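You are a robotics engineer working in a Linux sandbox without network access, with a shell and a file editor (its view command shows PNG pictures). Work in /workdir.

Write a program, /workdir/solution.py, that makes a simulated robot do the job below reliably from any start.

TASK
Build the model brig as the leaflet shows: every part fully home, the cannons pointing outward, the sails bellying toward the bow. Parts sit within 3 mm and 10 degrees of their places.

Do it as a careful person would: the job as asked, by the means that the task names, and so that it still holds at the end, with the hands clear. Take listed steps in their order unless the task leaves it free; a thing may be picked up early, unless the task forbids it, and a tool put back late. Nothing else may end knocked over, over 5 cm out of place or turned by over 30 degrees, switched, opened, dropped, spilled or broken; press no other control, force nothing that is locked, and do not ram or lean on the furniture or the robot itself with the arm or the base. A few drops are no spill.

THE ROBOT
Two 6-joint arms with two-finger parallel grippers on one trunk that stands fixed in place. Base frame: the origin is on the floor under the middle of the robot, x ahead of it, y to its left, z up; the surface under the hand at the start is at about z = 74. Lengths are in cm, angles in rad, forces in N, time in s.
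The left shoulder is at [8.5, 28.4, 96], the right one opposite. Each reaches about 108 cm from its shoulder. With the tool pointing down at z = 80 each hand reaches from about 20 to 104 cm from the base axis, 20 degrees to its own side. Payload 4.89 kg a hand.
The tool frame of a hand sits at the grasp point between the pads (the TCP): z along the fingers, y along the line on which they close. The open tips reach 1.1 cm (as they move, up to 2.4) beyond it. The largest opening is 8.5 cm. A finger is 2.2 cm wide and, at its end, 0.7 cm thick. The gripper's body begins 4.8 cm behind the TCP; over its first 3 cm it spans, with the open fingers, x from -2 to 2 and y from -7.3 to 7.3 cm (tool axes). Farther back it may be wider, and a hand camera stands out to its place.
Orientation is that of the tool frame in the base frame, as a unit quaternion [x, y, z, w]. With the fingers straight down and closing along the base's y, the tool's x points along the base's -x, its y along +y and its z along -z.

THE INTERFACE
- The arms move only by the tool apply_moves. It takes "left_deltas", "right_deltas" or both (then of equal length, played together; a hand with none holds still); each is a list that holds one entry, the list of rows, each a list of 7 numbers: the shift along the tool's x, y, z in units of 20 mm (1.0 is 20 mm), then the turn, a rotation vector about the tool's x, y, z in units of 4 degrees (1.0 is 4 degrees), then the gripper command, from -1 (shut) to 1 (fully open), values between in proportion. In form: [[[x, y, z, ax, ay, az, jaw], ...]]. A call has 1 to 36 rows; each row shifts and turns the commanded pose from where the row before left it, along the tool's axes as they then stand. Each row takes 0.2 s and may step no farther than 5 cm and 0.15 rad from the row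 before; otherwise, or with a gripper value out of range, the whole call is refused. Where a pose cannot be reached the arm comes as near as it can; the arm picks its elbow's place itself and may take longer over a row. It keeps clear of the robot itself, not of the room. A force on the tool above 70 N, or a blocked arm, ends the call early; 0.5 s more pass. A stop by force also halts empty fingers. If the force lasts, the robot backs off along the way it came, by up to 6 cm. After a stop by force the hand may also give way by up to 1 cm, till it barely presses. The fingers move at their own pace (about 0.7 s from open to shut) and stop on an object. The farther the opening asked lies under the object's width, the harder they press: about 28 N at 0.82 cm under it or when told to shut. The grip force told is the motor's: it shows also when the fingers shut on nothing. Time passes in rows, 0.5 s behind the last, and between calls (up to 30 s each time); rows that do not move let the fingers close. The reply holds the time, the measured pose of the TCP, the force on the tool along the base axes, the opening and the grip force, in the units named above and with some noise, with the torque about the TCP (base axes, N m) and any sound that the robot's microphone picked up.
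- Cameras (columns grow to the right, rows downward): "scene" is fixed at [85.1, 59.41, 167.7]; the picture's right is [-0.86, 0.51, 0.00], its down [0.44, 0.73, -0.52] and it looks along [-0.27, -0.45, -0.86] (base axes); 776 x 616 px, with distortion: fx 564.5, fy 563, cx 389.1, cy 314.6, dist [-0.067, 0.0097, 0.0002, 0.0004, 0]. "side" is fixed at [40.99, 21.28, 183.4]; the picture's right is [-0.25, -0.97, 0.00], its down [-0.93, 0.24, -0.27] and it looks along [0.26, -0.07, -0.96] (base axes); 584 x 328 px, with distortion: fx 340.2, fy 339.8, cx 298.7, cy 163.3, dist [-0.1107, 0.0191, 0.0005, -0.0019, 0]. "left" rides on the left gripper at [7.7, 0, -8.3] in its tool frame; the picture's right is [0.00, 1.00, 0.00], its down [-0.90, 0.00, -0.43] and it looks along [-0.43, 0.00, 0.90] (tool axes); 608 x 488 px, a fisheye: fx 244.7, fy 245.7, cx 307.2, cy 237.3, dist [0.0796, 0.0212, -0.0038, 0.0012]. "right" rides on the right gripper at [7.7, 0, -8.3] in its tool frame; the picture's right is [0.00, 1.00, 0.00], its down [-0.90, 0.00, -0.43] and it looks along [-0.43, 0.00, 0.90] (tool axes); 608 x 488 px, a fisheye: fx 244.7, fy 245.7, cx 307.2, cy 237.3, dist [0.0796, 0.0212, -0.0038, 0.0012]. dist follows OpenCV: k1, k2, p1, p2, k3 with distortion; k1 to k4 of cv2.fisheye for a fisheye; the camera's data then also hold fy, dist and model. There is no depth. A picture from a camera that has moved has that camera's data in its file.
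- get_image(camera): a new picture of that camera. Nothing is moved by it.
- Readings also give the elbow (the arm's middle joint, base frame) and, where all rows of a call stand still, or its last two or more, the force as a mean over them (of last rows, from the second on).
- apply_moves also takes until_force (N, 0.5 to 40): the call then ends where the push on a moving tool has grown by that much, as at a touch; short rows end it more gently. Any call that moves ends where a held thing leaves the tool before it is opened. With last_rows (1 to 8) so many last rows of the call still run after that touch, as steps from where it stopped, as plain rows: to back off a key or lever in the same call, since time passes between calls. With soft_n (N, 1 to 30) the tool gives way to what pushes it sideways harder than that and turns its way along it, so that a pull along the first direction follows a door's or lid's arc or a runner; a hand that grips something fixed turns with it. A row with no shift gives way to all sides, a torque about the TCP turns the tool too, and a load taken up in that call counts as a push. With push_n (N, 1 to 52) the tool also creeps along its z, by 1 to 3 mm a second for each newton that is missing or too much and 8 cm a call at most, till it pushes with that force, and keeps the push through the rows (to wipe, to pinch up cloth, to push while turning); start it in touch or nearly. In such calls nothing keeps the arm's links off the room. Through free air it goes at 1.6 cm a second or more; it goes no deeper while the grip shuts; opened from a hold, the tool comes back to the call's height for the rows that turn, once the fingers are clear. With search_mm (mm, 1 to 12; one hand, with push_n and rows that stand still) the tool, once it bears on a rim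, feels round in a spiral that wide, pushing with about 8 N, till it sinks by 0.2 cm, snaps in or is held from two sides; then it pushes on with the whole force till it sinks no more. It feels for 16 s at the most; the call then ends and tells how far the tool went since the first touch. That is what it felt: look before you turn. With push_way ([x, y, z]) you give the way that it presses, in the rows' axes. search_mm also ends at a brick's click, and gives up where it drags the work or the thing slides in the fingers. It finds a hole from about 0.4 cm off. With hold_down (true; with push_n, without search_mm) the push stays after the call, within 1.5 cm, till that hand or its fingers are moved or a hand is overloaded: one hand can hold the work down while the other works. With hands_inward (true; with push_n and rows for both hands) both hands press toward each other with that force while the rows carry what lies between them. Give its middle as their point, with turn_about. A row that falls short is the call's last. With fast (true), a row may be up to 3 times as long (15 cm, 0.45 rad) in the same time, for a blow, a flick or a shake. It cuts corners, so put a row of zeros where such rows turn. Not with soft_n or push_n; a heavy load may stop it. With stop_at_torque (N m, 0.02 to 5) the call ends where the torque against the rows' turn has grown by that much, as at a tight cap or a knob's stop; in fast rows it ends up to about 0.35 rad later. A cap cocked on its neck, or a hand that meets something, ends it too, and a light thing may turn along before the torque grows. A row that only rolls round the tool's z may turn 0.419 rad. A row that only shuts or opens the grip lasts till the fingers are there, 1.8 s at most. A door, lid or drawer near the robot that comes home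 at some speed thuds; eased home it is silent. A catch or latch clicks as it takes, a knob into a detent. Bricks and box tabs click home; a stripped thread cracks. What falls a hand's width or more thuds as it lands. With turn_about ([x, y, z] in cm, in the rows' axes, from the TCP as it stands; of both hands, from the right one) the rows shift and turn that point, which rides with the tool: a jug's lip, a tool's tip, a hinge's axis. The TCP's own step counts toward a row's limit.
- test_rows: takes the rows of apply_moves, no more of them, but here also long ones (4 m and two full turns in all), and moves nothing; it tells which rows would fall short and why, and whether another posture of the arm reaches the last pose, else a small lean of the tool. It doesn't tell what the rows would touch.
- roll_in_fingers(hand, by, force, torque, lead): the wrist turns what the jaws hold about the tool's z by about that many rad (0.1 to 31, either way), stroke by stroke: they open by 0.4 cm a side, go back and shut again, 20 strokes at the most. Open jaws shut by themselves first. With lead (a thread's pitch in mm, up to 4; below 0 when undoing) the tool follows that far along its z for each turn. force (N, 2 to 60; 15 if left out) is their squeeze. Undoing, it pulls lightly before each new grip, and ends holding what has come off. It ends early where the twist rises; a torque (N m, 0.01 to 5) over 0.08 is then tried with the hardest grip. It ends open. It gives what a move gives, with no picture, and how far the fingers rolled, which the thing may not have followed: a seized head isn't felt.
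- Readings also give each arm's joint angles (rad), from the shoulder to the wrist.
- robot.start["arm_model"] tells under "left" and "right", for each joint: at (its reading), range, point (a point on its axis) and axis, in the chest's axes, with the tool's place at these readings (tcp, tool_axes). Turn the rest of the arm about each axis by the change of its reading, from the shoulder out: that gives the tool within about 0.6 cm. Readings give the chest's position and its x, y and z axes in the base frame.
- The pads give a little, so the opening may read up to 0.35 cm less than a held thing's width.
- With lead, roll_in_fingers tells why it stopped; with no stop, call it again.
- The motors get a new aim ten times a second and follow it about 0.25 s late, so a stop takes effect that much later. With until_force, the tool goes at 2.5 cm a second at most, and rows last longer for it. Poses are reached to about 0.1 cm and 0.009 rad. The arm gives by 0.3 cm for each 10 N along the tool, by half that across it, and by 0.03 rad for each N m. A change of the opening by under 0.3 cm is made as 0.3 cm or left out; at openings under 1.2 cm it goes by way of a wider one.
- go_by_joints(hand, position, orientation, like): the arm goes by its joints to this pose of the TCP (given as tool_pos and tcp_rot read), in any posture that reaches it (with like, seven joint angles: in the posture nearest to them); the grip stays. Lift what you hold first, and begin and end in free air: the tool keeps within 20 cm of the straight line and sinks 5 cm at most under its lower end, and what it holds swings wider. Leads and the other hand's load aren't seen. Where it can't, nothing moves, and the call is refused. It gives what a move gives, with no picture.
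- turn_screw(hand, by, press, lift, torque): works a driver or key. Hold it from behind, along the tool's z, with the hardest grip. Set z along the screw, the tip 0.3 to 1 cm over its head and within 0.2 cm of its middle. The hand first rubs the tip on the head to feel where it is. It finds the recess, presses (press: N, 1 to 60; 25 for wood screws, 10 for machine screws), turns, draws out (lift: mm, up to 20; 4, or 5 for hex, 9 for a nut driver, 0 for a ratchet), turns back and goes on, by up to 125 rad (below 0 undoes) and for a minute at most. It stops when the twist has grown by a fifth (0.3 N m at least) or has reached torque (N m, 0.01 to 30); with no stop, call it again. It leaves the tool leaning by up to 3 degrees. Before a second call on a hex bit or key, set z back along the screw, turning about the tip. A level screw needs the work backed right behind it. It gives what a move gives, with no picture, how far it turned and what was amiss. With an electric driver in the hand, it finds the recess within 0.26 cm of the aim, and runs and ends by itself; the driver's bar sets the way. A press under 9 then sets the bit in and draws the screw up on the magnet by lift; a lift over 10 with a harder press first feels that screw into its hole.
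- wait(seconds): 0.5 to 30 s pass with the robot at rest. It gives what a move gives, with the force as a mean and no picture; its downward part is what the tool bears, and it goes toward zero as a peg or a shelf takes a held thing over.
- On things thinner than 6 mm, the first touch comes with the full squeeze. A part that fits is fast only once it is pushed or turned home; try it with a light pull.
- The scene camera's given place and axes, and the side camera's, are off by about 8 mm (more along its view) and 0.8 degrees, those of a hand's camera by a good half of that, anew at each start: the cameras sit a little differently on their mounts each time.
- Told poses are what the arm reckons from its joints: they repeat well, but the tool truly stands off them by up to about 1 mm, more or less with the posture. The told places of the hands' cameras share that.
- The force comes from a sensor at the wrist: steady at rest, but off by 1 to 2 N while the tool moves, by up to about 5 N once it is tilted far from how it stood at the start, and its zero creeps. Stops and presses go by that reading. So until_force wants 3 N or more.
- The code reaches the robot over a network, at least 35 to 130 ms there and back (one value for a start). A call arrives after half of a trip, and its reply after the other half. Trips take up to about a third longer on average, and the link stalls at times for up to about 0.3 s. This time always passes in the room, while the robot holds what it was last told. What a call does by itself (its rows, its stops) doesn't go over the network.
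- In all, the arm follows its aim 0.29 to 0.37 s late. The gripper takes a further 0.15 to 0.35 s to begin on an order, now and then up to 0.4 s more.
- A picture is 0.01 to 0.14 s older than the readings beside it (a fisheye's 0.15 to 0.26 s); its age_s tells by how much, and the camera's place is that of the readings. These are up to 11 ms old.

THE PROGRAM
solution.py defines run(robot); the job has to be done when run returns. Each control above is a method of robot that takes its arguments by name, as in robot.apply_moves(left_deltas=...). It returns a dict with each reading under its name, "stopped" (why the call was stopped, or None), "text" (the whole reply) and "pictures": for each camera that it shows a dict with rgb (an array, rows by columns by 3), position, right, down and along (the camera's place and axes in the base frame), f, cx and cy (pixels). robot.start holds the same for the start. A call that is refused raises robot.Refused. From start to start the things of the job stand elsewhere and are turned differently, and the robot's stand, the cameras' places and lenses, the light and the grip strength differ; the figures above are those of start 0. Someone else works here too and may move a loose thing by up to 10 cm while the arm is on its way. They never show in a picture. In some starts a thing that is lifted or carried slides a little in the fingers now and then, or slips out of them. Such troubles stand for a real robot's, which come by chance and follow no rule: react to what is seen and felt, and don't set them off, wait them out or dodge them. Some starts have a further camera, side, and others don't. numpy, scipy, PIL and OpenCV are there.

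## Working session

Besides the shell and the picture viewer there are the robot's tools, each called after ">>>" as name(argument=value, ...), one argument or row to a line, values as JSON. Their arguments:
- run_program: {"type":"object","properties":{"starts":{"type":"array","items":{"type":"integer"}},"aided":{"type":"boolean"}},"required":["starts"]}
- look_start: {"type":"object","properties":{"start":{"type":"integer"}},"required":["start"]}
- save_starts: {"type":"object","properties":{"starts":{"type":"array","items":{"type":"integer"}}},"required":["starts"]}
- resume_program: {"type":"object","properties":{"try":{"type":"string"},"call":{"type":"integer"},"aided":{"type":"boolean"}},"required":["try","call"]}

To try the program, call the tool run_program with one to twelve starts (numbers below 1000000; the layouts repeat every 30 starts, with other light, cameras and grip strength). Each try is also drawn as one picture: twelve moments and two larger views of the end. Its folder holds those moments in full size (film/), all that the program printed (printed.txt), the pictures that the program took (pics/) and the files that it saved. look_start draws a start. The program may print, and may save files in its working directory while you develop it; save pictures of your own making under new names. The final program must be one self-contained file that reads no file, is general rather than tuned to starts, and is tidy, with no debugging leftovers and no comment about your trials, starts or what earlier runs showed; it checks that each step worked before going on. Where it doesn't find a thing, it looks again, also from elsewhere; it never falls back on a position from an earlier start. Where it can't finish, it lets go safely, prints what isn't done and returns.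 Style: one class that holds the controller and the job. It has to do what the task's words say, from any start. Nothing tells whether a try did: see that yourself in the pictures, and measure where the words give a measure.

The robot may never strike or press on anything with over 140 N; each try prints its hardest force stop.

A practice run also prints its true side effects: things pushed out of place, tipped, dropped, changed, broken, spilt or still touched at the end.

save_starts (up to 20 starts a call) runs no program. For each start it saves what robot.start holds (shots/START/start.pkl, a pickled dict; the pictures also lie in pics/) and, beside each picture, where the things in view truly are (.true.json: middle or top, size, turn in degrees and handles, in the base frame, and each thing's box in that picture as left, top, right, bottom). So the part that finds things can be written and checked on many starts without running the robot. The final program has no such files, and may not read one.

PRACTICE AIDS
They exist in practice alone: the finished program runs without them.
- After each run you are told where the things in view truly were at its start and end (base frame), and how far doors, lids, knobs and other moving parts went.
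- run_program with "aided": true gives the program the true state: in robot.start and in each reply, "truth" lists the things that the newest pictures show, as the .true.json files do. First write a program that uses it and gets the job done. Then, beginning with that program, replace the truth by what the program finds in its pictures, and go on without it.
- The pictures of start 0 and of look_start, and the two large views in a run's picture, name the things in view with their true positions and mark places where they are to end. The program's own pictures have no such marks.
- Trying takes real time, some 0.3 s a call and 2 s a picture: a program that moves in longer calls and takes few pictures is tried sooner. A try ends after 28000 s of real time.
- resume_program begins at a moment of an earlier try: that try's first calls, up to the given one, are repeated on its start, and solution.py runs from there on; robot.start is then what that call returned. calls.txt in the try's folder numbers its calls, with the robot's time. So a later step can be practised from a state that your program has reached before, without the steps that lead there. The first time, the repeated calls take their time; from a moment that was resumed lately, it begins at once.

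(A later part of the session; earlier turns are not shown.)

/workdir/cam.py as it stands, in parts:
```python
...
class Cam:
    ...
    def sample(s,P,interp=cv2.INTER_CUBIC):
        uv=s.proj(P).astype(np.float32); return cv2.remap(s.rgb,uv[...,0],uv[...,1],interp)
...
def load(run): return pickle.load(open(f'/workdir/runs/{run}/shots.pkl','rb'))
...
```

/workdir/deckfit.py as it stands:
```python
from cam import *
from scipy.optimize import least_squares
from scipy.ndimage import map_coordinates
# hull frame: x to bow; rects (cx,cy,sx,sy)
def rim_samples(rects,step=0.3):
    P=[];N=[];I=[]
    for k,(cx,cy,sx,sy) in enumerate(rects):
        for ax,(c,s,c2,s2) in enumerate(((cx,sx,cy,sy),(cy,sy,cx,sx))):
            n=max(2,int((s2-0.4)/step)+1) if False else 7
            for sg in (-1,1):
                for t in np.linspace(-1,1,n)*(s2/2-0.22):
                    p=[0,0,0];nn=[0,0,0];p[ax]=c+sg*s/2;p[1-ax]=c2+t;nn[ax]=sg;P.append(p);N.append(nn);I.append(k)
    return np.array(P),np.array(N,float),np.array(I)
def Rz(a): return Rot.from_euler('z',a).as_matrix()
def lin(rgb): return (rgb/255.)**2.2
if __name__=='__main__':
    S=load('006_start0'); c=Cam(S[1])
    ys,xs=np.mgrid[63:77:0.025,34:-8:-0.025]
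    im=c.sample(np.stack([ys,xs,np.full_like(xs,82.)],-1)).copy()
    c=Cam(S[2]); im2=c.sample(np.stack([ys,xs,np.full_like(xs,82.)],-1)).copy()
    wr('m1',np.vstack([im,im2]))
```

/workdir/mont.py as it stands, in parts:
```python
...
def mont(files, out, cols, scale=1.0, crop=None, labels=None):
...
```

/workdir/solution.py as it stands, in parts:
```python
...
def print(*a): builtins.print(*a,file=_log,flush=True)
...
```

```bash
cd /workdir && cat devbase.py cam.py dims.py mont.py
```

```text
import numpy as np, cv2, pickle, time, json, os
from scipy.spatial.transform import Rotation as Rot

def down(yaw_deg):
    return Rot.from_euler('z',yaw_deg,degrees=True).as_matrix() @ np.diag([-1.,1,-1])

class Dev:
    def __init__(s, robot):
        s.r=robot; s.last=robot.start; s.jaw={'left':1.,'right':1.}; s.n=0; s.shots=[]
    def pose(s,h):
        return np.array(s.last[h+'_tool_pos']), Rot.from_quat(s.last[h+'_tcp_rot']).as_matrix()
    def rows(s,p0,R0,p1,R1,jaw,step=4.0,turn=0.14):
        rv=Rot.from_matrix(R0.T@R1).as_rotvec()
        n=max(1,int(np.ceil(max(np.linalg.norm(p1-p0)/step,np.linalg.norm(rv)/turn))))
        out=[];R=R0
        for i in range(n):
            out.append(list(R.T@(p1-p0)/n/2)+list(rv/n/np.radians(4))+[jaw])
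            R=R@Rot.from_rotvec(rv/n).as_matrix()
        return [[float(x) for x in r] for r in out]
    def go(s,h,p,R=None,jaw=None,step=4.0,**kw):
        p0,R0=s.pose(h)
        if R is None: R=R0
        if jaw is not None: s.jaw[h]=jaw
        rows=s.rows(p0,R0,np.array(p,float),R,s.jaw[h],step)
        t=time.time()
        for i in range(0,len(rows),36):
            s.last=s.r.apply_moves(**{h+'_deltas':[rows[i:i+36]]},**kw)
        q,Q=s.pose(h)
        print('go',h,np.round(p,2),'err',np.round(q-p,2),np.round(Rot.from_matrix(Q@R.T).as_rotvec(),4),'F',s.last[h+'_contact_force'],'w',s.last[h+'_grip_width'],'stop',s.last['stopped'],'clk',s.last['clock'],'real %.1f'%(time.time()-t),list(s.last.get('pictures',{}).keys()))
    def shot(s,cam,tag=''):
        t=time.time()
        r=s.r.get_image(camera=cam)
        pic=dict(r['pictures'][cam])
        pic['reply']={k:v for k,v in r.items() if k!='pictures'}
        pic['last']={k:v for k,v in s.last.items() if k not in('pictures','arm_model')}
        pic['cam']=cam;pic['tag']=tag
        s.shots.append(pic)
        print('shot',len(s.shots)-1,cam,tag,'real %.1f'%(time.time()-t))
        return pic
    def save(s):
        pickle.dump(s.shots,open('shots.pkl','wb'))
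    def look(s,h,target,dist,az,el,tag=''):
        """camera looks at target from azimuth az (direction of view), el degrees below horizontal"""
        a,e=np.radians(az),np.radians(el)
        al=np.array([np.cos(a)*np.cos(e),np.sin(a)*np.cos(e),-np.sin(e)])
        ri=np.array([-np.sin(a),np.cos(a),0]); dn=np.cross(al,ri)
        C=np.array([[0,1,0],[-0.902,0,-0.431],[-0.431,0,0.902]]).T
        R=np.c_[ri,dn,al]@C.T
        R=Rot.from_matrix(R).as_matrix()
        p=np.array(target)-al*dist-R@np.array([7.7,0,-8.3])
        s.go(h,p,R); return s.shot(h,tag)
    def lookat(s,h,target,dist,yaw,tilt,off=0,tag='',via=None):
        """tool yaw; tilt>0 swings the camera lower; target is put 'off' degrees above the picture's middle"""
        R=down(yaw)@Rot.from_euler('y',-tilt,degrees=True).as_matrix()
        a=np.radians(25.5-off); al=R@np.array([-np.sin(a),0,np.cos(a)])
        p=np.array(target)-al*dist-R@np.array([7.7,0,-8.3])
        if via is not None:
            p0,R0=s.pose(h)
            s.go(h,[p0[0],p0[1],max(via,p0[2])]); s.go(h,[p[0],p[1],max(via,p[2])],R)
        s.go(h,p,R); s.hold(h); return s.shot(h,tag)
    def hold(s,h,n=1,jaw=None):
        if jaw is not None: s.jaw[h]=jaw
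        s.last=s.r.apply_moves(**{h+'_deltas':[[[0,0,0,0,0,0,s.jaw[h]]]*n]})
import builtins
_log=open('log.txt','w')
def print(*a): builtins.print(*a,file=_log,flush=True)
import numpy as np, cv2, pickle
from scipy.spatial.transform import Rotation as Rot
class Cam:
    def __init__(s,pic,corr=None):
        s.pic=pic; s.rgb=pic['rgb']
        s.p0=np.array(pic['position'],float)
        s.R0=Rot.from_matrix(np.c_[pic['right'],pic['down'],pic['along']]).as_matrix()
        s.f=np.array([pic['f'],pic['fy']]); s.c=np.array([pic['cx'],pic['cy']]); s.k=np.array(pic['dist']); s.fish=pic['model']=='fisheye'
        s.set(np.zeros(6) if corr is None else corr)
    def set(s,corr):
        s.p=s.p0+s.R0@corr[:3]; s.R=s.R0@Rot.from_rotvec(corr[3:6]).as_matrix()
    def proj(s,P):
        q=(np.asarray(P,float)-s.p)@s.R
        if s.fish:
            r=np.hypot(q[...,0],q[...,1])+1e-12; t=np.arctan2(r,q[...,2]); t2=t*t; k=s.k
            d=t*(1+t2*(k[0]+t2*(k[1]+t2*(k[2]+t2*k[3]))))
            return q[...,:2]*(d/r)[...,None]*s.f+s.c
        x,y=q[...,0]/q[...,2],q[...,1]/q[...,2]; r2=x*x+y*y; k=s.k
        g=1+r2*(k[0]+r2*(k[1]+r2*k[4]))
        return np.stack([x*g+2*k[2]*x*y+k[3]*(r2+2*x*x),y*g+k[2]*(r2+2*y*y)+2*k[3]*x*y],-1)*s.f+s.c
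    def ray(s,uv):
        m=(np.asarray(uv,float)-s.c)/s.f
        if s.fish:
            d=np.hypot(m[...,0],m[...,1])+1e-12; t=d.copy(); k=s.k
            for _ in range(12):
                t2=t*t; t=t-(t*(1+t2*(k[0]+t2*(k[1]+t2*(k[2]+t2*k[3]))))-d)/(1+t2*(3*k[0]+t2*(5*k[1]+t2*(7*k[2]+t2*9*k[3]))))
            v=np.concatenate([m*(np.sin(t)/d)[...,None],np.cos(t)[...,None]],-1)
        else:
            u=cv2.undistortPoints(m.reshape(-1,1,2),np.eye(3),s.k).reshape(m.shape)
            v=np.concatenate([u,np.ones(u.shape[:-1]+(1,))],-1); v/=np.linalg.norm(v,axis=-1,keepdims=True)
        return v@s.R.T
    def onz(s,uv,z):
        r=s.ray(uv); return s.p+r*((z-s.p[2])/r[...,2])[...,None]
    def sample(s,P,interp=cv2.INTER_CUBIC):
        uv=s.proj(P).astype(np.float32); return cv2.remap(s.rgb,uv[...,0],uv[...,1],interp)
def tri(cams,uvs):
    A=np.zeros((3,3));b=np.zeros(3)
    for c,uv in zip(cams,uvs):
        r=c.ray(uv);M=np.eye(3)-np.outer(r,r);A+=M;b+=M@c.p
    return np.linalg.solve(A,b)
def load(run): return pickle.load(open(f'/workdir/runs/{run}/shots.pkl','rb'))
def wr(name,rgb): cv2.imwrite(f'/workdir/v/{name}.png',np.ascontiguousarray(rgb[...,::-1]))
import sys
exec(open('src/a_geom.py').read()+open('src/b_shape.py').read()+open('src/c_view.py').read())
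import pickle
from scipy.optimize import least_squares
from mont import mont
rects,H,C=pickle.load(open('deckfit.pkl','rb'))
S=pickle.load(open('runs/007_start0/shots.pkl','rb'))
def mk(s):
    c=C[int(s['cam']=='right')]; return View(s,pose(c[:3],c[3:]))
V=[mk(s) for s in S]
def cannon(w=1.6,l=2.4,h=1.6,bz=2.0,mz=2.63,br=0.45,mr=0.33,bk=-0.95,wy=0.7,wz=0.95,wr=0.42,wt=0.05):
    return [(box(w,l,0,h),'red'),(lathe([(bk-br,0.05),(bk-0.7*br,0.72*br),(bk,br),(mz,mr)],(0,0,bz),Y),'brass')]+[(lathe([(-w/2-wt,wr),(w/2+wt,wr)],(0,s*wy,wz),X,12),'black') for s in (-1,1)]
def helm(w=1.8,l=2.0,h=1.0,pw=1.0,pt=0.4,ph=3.1,wz=2.65,wr=1.2,wt=0.12):
    return [(box(w,l,0,h),'brown')]+[(box(pt,pw,h,ph,x=s*(w-pt)/2),'brown') for s in (-1,1)]+[(lathe([(-wt,wr),(wt,wr)],(0,0,wz),X,24),'tan')]
def boat(l=3.6,w=1.8,h=1.2,a=2.95,b=1.1,top=2.4,mid=1.9,k1=0.96,k2=0.6,ia=2.68,ib=0.9,sx=1.3,sw=0.5):
    e=lambda prof:lathe(prof,sides=32)
    return [(box(l,w,0,h),'brown'),(e([(h,k2),(mid,k1),(top,1)])*(a,b,1),'white'),(e([(top-0.1,1),(top+0.01,1)])*(ia,ib,1),'black')]+[(box(sw,1.75,top-0.1,top+0.06,x=s*sx),'tan') for s in (-1,0,1)]
def house(l=4.6,w=4.0,h=3.0,rl=5.0,rw=4.2,rh=3.25,rt=3.4,rc=0.15,sl=1.8,sw=1.3,sh=3.8,wx=1.3,ww=0.72,w0=1.6,w1=2.4,dw=1.0,d0=0.7,d1=2.7):
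    return [(box(l,w,0,h),'white'),(np.vstack([box(rl,rw,h,rh),box(rl-2*rc,rw-2*rc,rt,rt)]),'blue'),(box(sl,sw,rt,sh),'brown'),(box(l+0.04,dw,d0,d1),'brown')]+[(box(ww,w+0.04,w0,w1,x=s*wx),'black') for s in (-1,0,1)]
def pennant(w=1.4,h=1.8,r=0.16,top=4.0,f0=2.6,f1=3.9,fx=3.3,fz=3.25,ft=0.06):
    return [(box(w,w,0,h),'brown'),(lathe([(h,r),(top,r)],sides=12),'tan'),(np.vstack([box(0,2*ft,f0,f1,x=0.15),box(0,2*ft,fz-0.02,fz+0.02,x=fx)]),'red')]
def topmast(dr=1.7,dh=0.4,w=1.6,h=1.6,cw=1.55,ch=2.0,r0=0.48,r1=0.45,p0=6.2,p1=6.5,pw=1.3,hw=0.6,top=9.5,tp=0.25):
    return [(lathe([(0,dr),(dh,dr)],sides=32),'black'),(box(w,w,dh,h),'white'),(box(cw,cw,h,ch),'black'),(lathe([(ch,r0),(p0,r1)]),'tan'),(box(pw,pw,p0,p1),'white'),(peg(hw,p1,top,tp),'white')]
def mast(bw=3.0,bh=2.2,rr=0.95,rh=2.5,r0=0.63,r1=0.58,p0=8.7,p1=9.0,pw=1.6,hw=0.8,top=12.2,tp=0.25,b0=3.9,b1=5.85,b2=7.7):
    return [(box(bw,bw,0,bh),'pale'),(lathe([(bh,rr),(rh,rr)],sides=24),'black'),(lathe([(rh,r0),(p0,r1)]),'tan'),(box(pw,pw,p0,p1),'white'),(peg(hw,p1,top,tp),'white')]+[(lathe([(b-0.09,r0+0.02),(b+0.09,r0+0.02)]),'black') for b in (b0,b1,b2)]
def sail(cw=1.4,c0=5.0,c1=6.8,yx=0.95,yz=6.4,yl=5.4,yr=0.28,ye=0.18,pr=0.6,hw=0.62,top=6.9):
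    return [(box(cw,cw,c0,c1),'brown'),(lathe([(-yl,ye),(0,yr),(yl,ye)],(yx,0,yz),Y,12),'brown'),(lathe([(0,pr),(c0,pr)]),'pale'),(box(hw,hw,c0,top),'pale')]
import inspect
def fit(fn,place,views,free=(0,1,5),fixed=(),show=None,**init):
    names=list(inspect.signature(fn).parameters); p0=np.array([init.get(n,inspect.signature(fn).parameters[n].default) for n in names],float)
    p=p0.copy(); ii=list(views); views=[V[i] for i in views]; offs=np.zeros((len(views),3))
    for it,reach in enumerate([6,4,3,3,2,2,1.5,1.5,1.5]):
        pcs=fn(*p); sh=Shape(pcs,0.12)
        # sensitivity of edge points to the parameters: by nearest piece edge, barycentric in its corners
        D=[]
        for k in range(len(p)):
            q=p.copy(); q[k]+=1e-3; D.append((np.vstack([a for a,_ in fn(*q)])-sh.corners)/1e-3)
        D=np.array(D); seg=[]; o=0
        for a,_ in pcs:
            hl=ConvexHull(a); e={tuple(sorted((s[i],s[j]))) for s in hl.simplices for i,j in ((0,1),(1,2),(0,2))}; seg+=[(o+i,o+j) for i,j in e]; o+=len(a)
        seg=np.array(seg); A=sh.corners[seg[:,0]];B=sh.corners[seg[:,1]]
        J=[];r=[];W=[]
        for vi,v in enumerate(views):
            pl=pose(offs[vi])@place
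            at,way=v.edges_of(sh,pl)
            t=np.clip(((at[:,None]-A)*(B-A)).sum(-1)/(((B-A)**2).sum(-1)+1e-12),0,1); d=norm(A+t[...,None]*(B-A)-at[:,None]); k=d.argmin(1); t=t[np.arange(len(k)),k][:,None]
            dP=(D[:,seg[k,0]]*(1-t)+D[:,seg[k,1]]*t)@place[:3,:3].T
            Wp=carry(pl,at); px,n,w=v.match_edges(Wp,way@place[:3,:3].T,reach); uv=v.project(Wp)
            G=np.stack([((v.project(Wp+1e-3*e)-uv)*n).sum(1)/1e-3 for e in np.eye(3)],1)
            Jv=np.zeros((len(at),3*len(views))); Jv[:,3*vi:3*vi+3]=G
            J.append(np.c_[(dP*G).sum(-1).T,np.c_[G,np.cross(Wp-place[:3,3],G)][:,free],Jv]); r.append(((px-uv)*n).sum(1)); W.append(w)
        J=np.vstack(J);r=np.concatenate(r);W=np.concatenate(W)
        pri=np.r_[[1e9 if (it<2 or n in fixed) else 30 for n in names],np.full(len(free),1.),np.full(offs.size,3000.)]; cur=np.r_[p-p0,np.zeros(len(free)),offs.ravel()]
        dx=np.zeros(J.shape[1])
        for _ in range(6):
            w=W/(1+((r-J@dx)/(0.3*reach))**2); dx=np.linalg.solve(J.T@(J*w[:,None])+np.diag(pri),J.T@(w*r)-pri*cur)
        p+=dx[:len(p)]; d6=np.zeros(6); d6[list(free)]=dx[len(p):len(p)+len(free)]; offs+=dx[-offs.size:].reshape(-1,3)
        c=place[:3,3].copy(); place=pose(c+d6[:3],d6[3:])@pose(-c)@place
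    print(fn.__name__,' '.join(f'{n}={x:.3f}' for n,x in zip(names,p)),'| at',place[:3,3].round(2),np.degrees(turn_of(place)).round(1),'med',np.median(abs(r[W>0.5])).round(2))
    out=[]
    for vi,v in list(enumerate(views))[:show]:
        pl=pose(offs[vi])@place
        uv=v.project(carry(pl,v.edges_of(sh,pl)[0])); c=(uv.min(0)+uv.max(0))/2; h=(uv.max(0)-uv.min(0)).max()/2+6; s=150/h
        im=cv2.warpAffine(v.rgb[...,::-1],np.array([[-s,0,150+s*c[0]],[0,-s,150+s*c[1]]]),(300,300),flags=cv2.INTER_CUBIC)
        for q in (c-uv)*s+150: cv2.circle(im,tuple(np.round(q).astype(int)),0,(255,0,255),1)
        out.append(im)
    return out
def P(x,y,yaw,dx=0,dy=0,z=74.8): return pose((x,y,z))@spin(Z,yaw)@pose((dx,dy,0))
if __name__=='__main__':
    o=[]; f=(0,1,2,5)
    o+=fit(cannon,P(55.7,14.4,99,0,-0.75),range(0,4),f,show=3)
    o+=fit(helm,P(48.9,1.1,16),range(4,10),f,show=3)
    o+=fit(boat,P(58.7,1.5,12),[10,11,12,5],f,show=3)
    o+=fit(house,P(55.4,-9.2,99),range(22,26),f,show=3)
    o+=fit(pennant,P(54.8,-16.3,10,-1.3),[23,24,25,26,28,31,32],f,show=3)
    o+=fit(topmast,P(48.6,-16.5,10),range(30,34),f,show=3)
    o+=fit(mast,P(76,-29,0),range(34,38),(0,1,2,3,4,5),show=2)
    o+=fit(sail,P(57,47,-90),range(13,18),(0,1,3,4,5),show=2)
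    o+=fit(sail,P(73,47,-90),[18,19,20,21,14],(0,1,3,4,5),show=2,cw=1.6,yx=1.05,yl=7.1,hw=0.82)
    mont(o,'v/m1.png',6)
import cv2, numpy as np, sys
def mont(files, out, cols, scale=1.0, crop=None, labels=None):
    ims=[]
    for i,f in enumerate(files):
        im=cv2.imread(f) if isinstance(f,str) else f
        if crop: im=im[crop[1]:crop[3],crop[0]:crop[2]]
        if scale!=1: im=cv2.resize(im,None,fx=scale,fy=scale,interpolation=cv2.INTER_CUBIC if scale>1 else cv2.INTER_AREA)
        im=im.copy()
        if labels: cv2.putText(im,str(labels[i]),(4,16),0,0.5,(0,255,255),1)
        ims.append(im)
    h=max(i.shape[0] for i in ims); w=max(i.shape[1] for i in ims)
    rows=(len(ims)+cols-1)//cols
    M=np.zeros((rows*h,cols*w,3),np.uint8)
    for k,im in enumerate(ims):
        M[k//cols*h:k//cols*h+im.shape[0],k%cols*w:k%cols*w+im.shape[1]]=im
    cv2.imwrite(out,M)
```

View /workdir/start0/pics/000_scene.png

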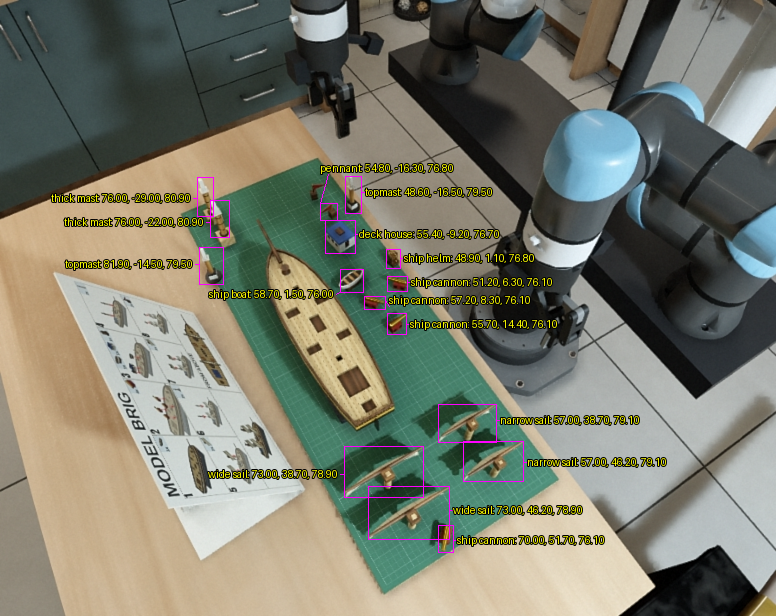

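View /workdir/start0/pics/000_right.png

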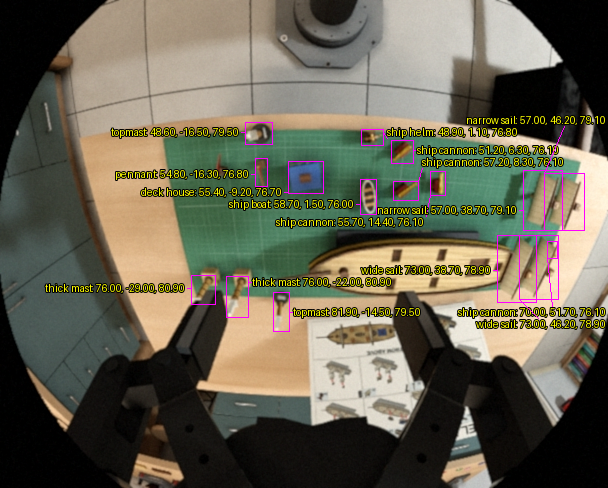

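```bash
cd /workdir && cat deckfit2.py && sed -n '/^def run/,$p' solution.py && ls shots/0 shots/0/pics && python3 -c "
import json,pickle
d=json.load(open('shots/0/pics/000_scene.true.json')) if __import__('os').path.exists('shots/0/pics/000_scene.true.json') else None
print(json.dumps(d)[:3500])
s=pickle.load(open('shots/0/start.pkl','rb'));print(s.keys()); print(s['arm_model'])
"
```

```text
from deckfit import *
px=[(196,267,241,321),(338,517,202,358),(600,640,259,298),(735,799,119,213),(735,799,342,436),(861,1002,241,313),(1064,1129,119,213),(1064,1129,342,436),(1252,1293,259,298)]
rects=np.array([((a+b)/2-880,-((c+d)/2-278),b-a,d-c) for a,b,c,d in px])/40*1.04
rects[:,1]=np.round(rects[:,1],1)
runs=['006_start0','006_start10','006_start3']
H=np.array([[70,12,81.5,-np.pi/2],[60,12,81.5,-np.pi/2],[80,12,81.5,-np.pi/2]])
V=[]
for k,r in enumerate(runs):
    for s in load(r):
        c=Cam(s); c.k_=k; c.j=2*k+(s['cam']=='right'); c.g=cv2.GaussianBlur(s['rgb'].astype(np.float32).mean(2),(0,0),0.6); V.append(c)
C=np.zeros((6,6)); D=np.zeros((len(V),6))
def world(P,h): return P@Rz(h[3]).T+h[:3]
def measure(c,rects,h,w):
    P,N,I=rim_samples(rects); W=world(P,h); Nw=N@Rz(h[3]).T; T=np.cross([0,0,1],Nw)
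    uv=c.proj(W); t=c.proj(W+0.01*T)-uv; t/=np.linalg.norm(t,axis=1)[:,None]; n=np.c_[-t[:,1],t[:,0]]
    n*=np.sign(((c.proj(W+0.01*Nw)-uv)*n).sum(1))[:,None]
    s=np.arange(-w-1,w+1.01,0.25); q=uv[:,None]+s[None,:,None]*n[:,None]
    pr=map_coordinates(c.g,[q[...,1],q[...,0]],order=3 if w<3 else 1,mode='nearest')
    g=(pr[:,4:]-pr[:,:-4]); s=s[2:-2]
    near=((c.p-W)*Nw).sum(1)>0
    k=g[:,1:-1].argmax(1)+1; r=np.arange(len(k)); a,b,cc=g[r,k-1],g[r,k],g[r,k+1]
    o=s[k]+0.25*np.clip(0.5*(a-cc)/(a-2*b+cc-1e-9),-1,1)
    ok=(b>8)&(k>1)&(k<len(s)-2)&(uv[:,1]>8)&(uv[:,1]<480)&(np.hypot(*(uv-c.c).T)<290)&((uv[:,1]<265)|((abs(uv[:,0]-305)<75)&(uv[:,1]<390)))&(np.linalg.norm(W-c.p,axis=1)<27)
    if w>2.5: ok&=near
    return np.where(ok)[0],(uv+o[:,None]*n)[ok],n[ok]
def unpack(x):
    return x[:36].reshape(9,4),x[36:48].reshape(3,4),x[48:84].reshape(6,6)
x=np.r_[rects.ravel(),H.ravel(),C.ravel()]; x0=x.copy()
for it,w in enumerate([12,12,8,5,3,2,2,1.5,1.5]):
    rects,H,C=unpack(x)
    M=[]
    for c in V: c.set(C[c.j]); M.append(measure(c,rects,H[c.k_],w))
    def res(x,split=False):
        rects,H,C=unpack(x); P=rim_samples(rects)[0]; out=[]
        for c,(i,uv,n) in zip(V,M):
            c.set(C[c.j]); out.append(((c.proj(world(P[i],H[c.k_]))-uv)*n).sum(1))
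        if split: return out
        return np.concatenate(out+[(x-x0)[:36]*(100 if it<3 else 0.5),(C/np.array([.5,.5,.5,.01,.01,.01])).ravel()])
    x=least_squares(res,x,loss='soft_l1',f_scale=0.5,max_nfev=8,x_scale='jac').x
    r=np.concatenate(res(x,True)); print(w,len(r),np.median(abs(r)))
np.set_printoptions(precision=3,suppress=True,linewidth=150)
rects,H,C=unpack(x); print(rects); print(H[:,:3],np.degrees(H[:,3])); print(C[:,:3]); print(np.degrees(C[:,3:]))
print(np.array([np.median(abs(r)) for r in res(x,True)]).reshape(6,10))
pickle.dump((rects,H,C),open('deckfit.pkl','wb'))
# per view residual translation
P=rim_samples(rects)[0]
for c,(i,uv,n) in list(zip(V,M))[:40]:
    f=lambda d:((c.proj(world(P[i],H[c.k_])+d[:3])-uv)*n).sum(1)
    o=least_squares(f,np.zeros(3),loss='soft_l1',f_scale=0.3); print(c.j,len(i),o.x,np.median(abs(o.fun)).round(2))
def run(robot):
    d=Dev(robot); h='left'
    d.go('right',[45,-45,112],down(0))
    def rel(v,n=1,**kw):
        p0,R0=d.pose(h)
        d.last=robot.apply_moves(left_deltas=[[[v[0]/2,v[1]/2,v[2]/2,v[3]/4,v[4]/4,v[5]/4,d.jaw[h]]]*n],**kw)
        p,R=d.pose(h)
        print('rel',v,n,kw,'moved',np.round(R0.T@(p-p0),2),np.round(np.degrees(Rot.from_matrix(R0.T@R).as_rotvec()),2),'at',p,d.last['left_tcp_rot'],'F',d.last['left_contact_force'],d.last['left_wrist_torque'],'w',d.last['left_grip_width'],d.last['left_grip_force'],d.last['stopped'],d.last['clock'])
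    d.go(h,[56.48,14.49,85],down(9.5+0),jaw=0)
    for v in [(0,0,0),(0,0,0),(.02,0,0),(.02,0,0),(.02,0,0),(.02,0,0),(-.02,0,0),(-.02,0,0),(-.02,0,0),(-.02,0,0),(0,.05,0),(0,.05,0),(0,-.05,0),(0,-.05,0),(0,0,.05),(0,0,.05),(0,0,-.05),(0,0,-.05),(1,0,0),(-1,0,0),(0,1,0),(0,-1,0),(0,0,1),(0,0,-1),(0,0,1)]:
        rel(v+(0,0,0))
    for v in [(0,0,.3),(0,0,.3),(0,0,-.3),(0,0,-.3),(0,.3,0),(0,.3,0),(0,-.3,0),(0,-.3,0)]:
        rel((0,0,0)+v)
    d.go(h,[56.48,14.49,82],down(9.5),jaw=-0.2)
    d.go(h,[56.48,14.49,78.05],down(9.5)); d.shot(h)
    d.hold(h,1,-1); print(d.last['text']); d.shot(h)
    d.go(h,[56.48,14.49,88]); d.shot(h)
    d.go(h,[70.04+2.9,11.57+2.91,86.5],down(0)); d.shot(h)
    d.go(h,[70.04+2.9,11.57+2.91,86.0],down(0)); d.shot(h)
    rel((0,0,.1,0,0,0),20,until_force=5); print(d.last['text']); d.shot(h)
    rel((0,0,0,0,0,0),2,push_n=20,search_mm=3); print(d.last['text']); d.shot(h)
    rel((0,0,0,0,0,0),2,push_n=35); print(d.last['text']); d.shot(h)
    d.hold(h,1,-0.3); rel((0,0,-2,0,0,0),2); d.shot(h)
    d.save()
shots/0:
pics
start.pkl

shots/0/pics:
000_left.json
000_left.png
000_left.true.json
000_right.json
000_right.png
000_right.true.json
000_scene.json
000_scene.png
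000_scene.true.json
000_side.json
000_side.png
000_side.true.json
{"time_s": 0.0, "things": [{"name": "ship cannon", "centre": [70.0, 51.7, 76.1], "size": [1.6, 4.2, 2.5], "yaw": 135.0, "tilt": 0, "foot_top_z": [74.8, 77.3], "box": [438, 525, 453, 552]}, {"name": "ship cannon", "centre": [51.2, 6.3, 76.1], "size": [1.6, 4.2, 2.5], "yaw": 43.0, "tilt": 0, "foot_top_z": [74.8, 77.3], "box": [387, 276, 407, 291]}, {"name": "ship cannon", "centre": [57.2, 8.3, 76.1], "size": [1.6, 4.2, 2.5], "yaw": -139.0, "tilt": 0, "foot_top_z": [74.8, 77.3], "box": [364, 296, 385, 309]}, {"name": "ship cannon", "centre": [55.7, 14.4, 76.1], "size": [1.6, 4.2, 2.5], "yaw": -81.0, "tilt": 0, "foot_top_z": [74.8, 77.3], "box": [387, 313, 406, 334]}, {"name": "deck house", "centre": [55.4, -9.2, 76.7], "size": [5.0, 4.2, 3.8], "yaw": 99.0, "tilt": 0, "foot_top_z": [74.8, 78.6], "box": [325, 220, 355, 253]}, {"name": "ship boat", "centre": [58.7, 1.5, 76.0], "size": [5.9, 2.2, 2.4], "yaw": 12.0, "tilt": 0, "foot_top_z": [74.8, 77.2], "box": [340, 269, 363, 292]}, {"name": "ship helm", "centre": [48.9, 1.1, 76.8], "size": [1.8, 2.8, 4.1], "yaw": 16.0, "tilt": 0, "foot_top_z": [74.8, 78.9], "box": [386, 249, 400, 268]}, {"name": "thick mast", "centre": [76.0, -22.0, 80.9], "size": [1.9, 1.9, 12.2], "yaw": -90.0, "tilt": 0, "foot_top_z": [74.8, 87.0], "box": [210, 200, 229, 237]}, {"name": "wide sail", "centre": [73.0, 46.2, 78.9], "size": [3.4, 14.5, 5.6], "yaw": -90.0, "tilt": 2, "foot_top_z": [76.0, 81.7], "box": [368, 486, 449, 539]}, {"name": "topmast", "centre": [81.9, -14.5, 79.5], "size": [3.4, 3.4, 9.5], "yaw": 167.0, "tilt": 0, "foot_top_z": [74.8, 84.3], "box": [199, 247, 223, 284]}, {"name": "narrow sail", "centre": [57.0, 46.2, 79.1], "size": [3.2, 11.0, 5.2], "yaw": -90.0, "tilt": 2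, "foot_top_z": [76.4, 81.8], "box": [463, 441, 523, 481]}, {"name": "pennant", "centre": [54.8, -16.3, 76.8], "size": [4.0, 1.4, 4.0], "yaw": 10.0, "tilt": 0, "foot_top_z": [74.8, 78.8], "box": [320, 203, 337, 220]}, {"name": "thick mast", "centre": [76.0, -29.0, 80.9], "size": [1.9, 1.9, 12.2], "yaw": -90.0, "tilt": 0, "foot_top_z": [74.8, 87.0], "box": [197, 177, 213, 216]}, {"name": "wide sail", "centre": [73.0, 38.7, 78.9], "size": [3.4, 14.5, 5.6], "yaw": -90.0, "tilt": 2, "foot_top_z": [76.0, 81.8], "box": [344, 446, 423, 497]}, {"name": "topmast", "centre": [48.6, -16.5, 79.5], "size": [3.4, 3.4, 9.5], "yaw": 10.0, "tilt": 0, "foot_top_z": [74.8, 84.3], "box": [345, 176, 361, 213]}, {"name": "narrow sail", "centre": [57.0, 38.7, 79.1], "size": [3.2, 11.0, 5.2], "yaw": -90.0, "tilt": 2, "foot_top_z": [76.4, 81.8], "box": [438, 404, 496, 442]}]}
dict_keys(['stopped', 'text', 'clock', 'left_tool_pos', 'left_tcp_rot', 'left_contact_force', 'left_wrist_torque', 'left_grip_width', 'left_grip_force', 'left_joint angles', 'left_elbow', 'right_tool_pos', 'right_tcp_rot', 'right_contact_force', 'right_wrist_torque', 'right_grip_width', 'right_grip_force', 'right_joint angles', 'right_elbow', 'chest position', 'chest axes', 'pictures', 'arm_model'])
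{'left': {'at': [-0.18099, -0.13945, 0.0, 1.91637, 1.77622, 1.57062, -0.18151], 'range': [[-2.96706, 2.96706], [-1.65806, 1.95477], [0.0, 0.0], [0.03491, 2.86234], [-1.15192, 4.76475], [-2.96706, 2.96706], [-3.05433, 3.05433]], 'point': [[6.0, 42.0, 0.0], [8.48, 28.43, 0.0], [8.48, 28.43, 0.0], [0.32, 40.25, 42.09], [38.06, 47.15, 34.06], [40.35, 34.66, 34.06], [50.18, 36.46, 24.05]], 'axis': [[0.0, 0.0, -1.0], [-0.18, 0.9837, 0.0], [0.0, 0.0, 0.0], [-0.18, 0.9837, 0.0], [0.18, -0.9837, 0.0], [0.9837, 0.18, -0.0008], [0.0007, 0.0003, 1.0]], 'slides': [False, False, False, False, False, False, False], 'tcp': [50.17, 36.45, 9.85], 'tool_axes': [[-1.0, 0.0005, 0.0007], [0.0005, 1.0, -0.0003], [-0.0007, -0.0003, -1.0]]}, 'right': {'at': [0.36652, 0.21747, 0.0, 1.48196, 1.70013, 1.5708, 0.36669], 'range': [[-2.96706, 2.96706], [-1.65806, 1.95477], [0.0, 0.0], [0.03491, 2.86234], [-1.15192, 4.76475], [-2.96706, 2.96706], [-3.05433, 3.05433]], 'point': [[6.0, -42.0, 0.0], [1.05, -29.12, 0.0], [1.05, -29.12, 0.0], [14.31, -38.06, 41.5], [50.6, -24.13, 36.47], [46.05, -12.27, 36.47], [55.39, -8.68, 26.48]], 'axis': [[0.0, 0.0, 1.0], [-0.3584, 0.9336, 0.0], [0.0, 0.0, 0.0], [-0.3584, 0.9336, 0.0], [0.3584, -0.9336, 0.0], [-0.9336, -0.3584, -0.0006], [0.0006, 0.0002, -1.0]], 'slides': [False, False, False, False, False, False, False], 'tcp': [55.4, -8.68, 12.27], 'tool_axes': [[-1.0, 0.0002, -0.0006], [0.0002, 1.0, 0.0002], [0.0006, 0.0002, -1.0]]}}
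```

```bash
cd /workdir && cat > rect.py <<'E'
from cam import *
from mont import mont
rects,H,C=pickle.load(open('deckfit.pkl','rb'))
S=load('006_start0')
print([(i,s['cam'],np.round(s['position'],0).tolist()) for i,s in enumerate(S)])
out=[]
k=24
for i,z in ((0,0),(10,0)):
    s=S[i]; c=Cam(s,C[int(s['cam']=='right')])
    u,v=np.meshgrid(np.arange(-22,28,1/k),np.arange(8,-8,-1/k))
    h=H[0]; P=np.stack([h[0]+u*np.cos(h[3])-v*np.sin(h[3]),h[1]+u*np.sin(h[3])+v*np.cos(h[3]),0*u+h[2]+z],-1)
    im=c.sample(P)[...,::-1].copy()
    for x in range(-20,28,5):
        for y in range(-6,7,2): cv2.circle(im,((x+22)*k,(8-y)*k),1,(255,0,255),-1)
        cv2.putText(im,str(x),((x+22)*k-6,12),0,0.4,(255,0,255),1)
    out.append(im)
mont(out,'v/m1.png',1)
S=load('007_start0')
mont([S[i]['rgb'][...,::-1] for i in (13,15,16,18,20,21)],'v/m2.png',3,crop=(104,60,504,330))
E
python3 rect.py
```

```text
[(0, 'left', [71.0, 12.0, 108.0]), (1, 'left', [66.0, 20.0, 99.0]), (2, 'left', [62.0, 4.0, 97.0]), (3, 'left', [68.0, 8.0, 100.0]), (4, 'left', [74.0, 11.0, 98.0]), (5, 'left', [70.0, 6.0, 100.0]), (6, 'left', [72.0, 12.0, 99.0]), (7, 'left', [67.0, 13.0, 99.0]), (8, 'left', [72.0, 21.0, 99.0]), (9, 'left', [70.0, 21.0, 100.0]), (10, 'right', [67.0, 7.0, 109.0]), (11, 'right', [66.0, 15.0, 102.0]), (12, 'right', [62.0, 4.0, 97.0]), (13, 'right', [68.0, 8.0, 99.0]), (14, 'right', [73.0, 11.0, 98.0]), (15, 'right', [70.0, 6.0, 100.0]), (16, 'right', [70.0, 7.0, 100.0]), (17, 'right', [67.0, 13.0, 98.0]), (18, 'right', [72.0, 21.0, 99.0]), (19, 'right', [70.0, 22.0, 100.0])]
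```

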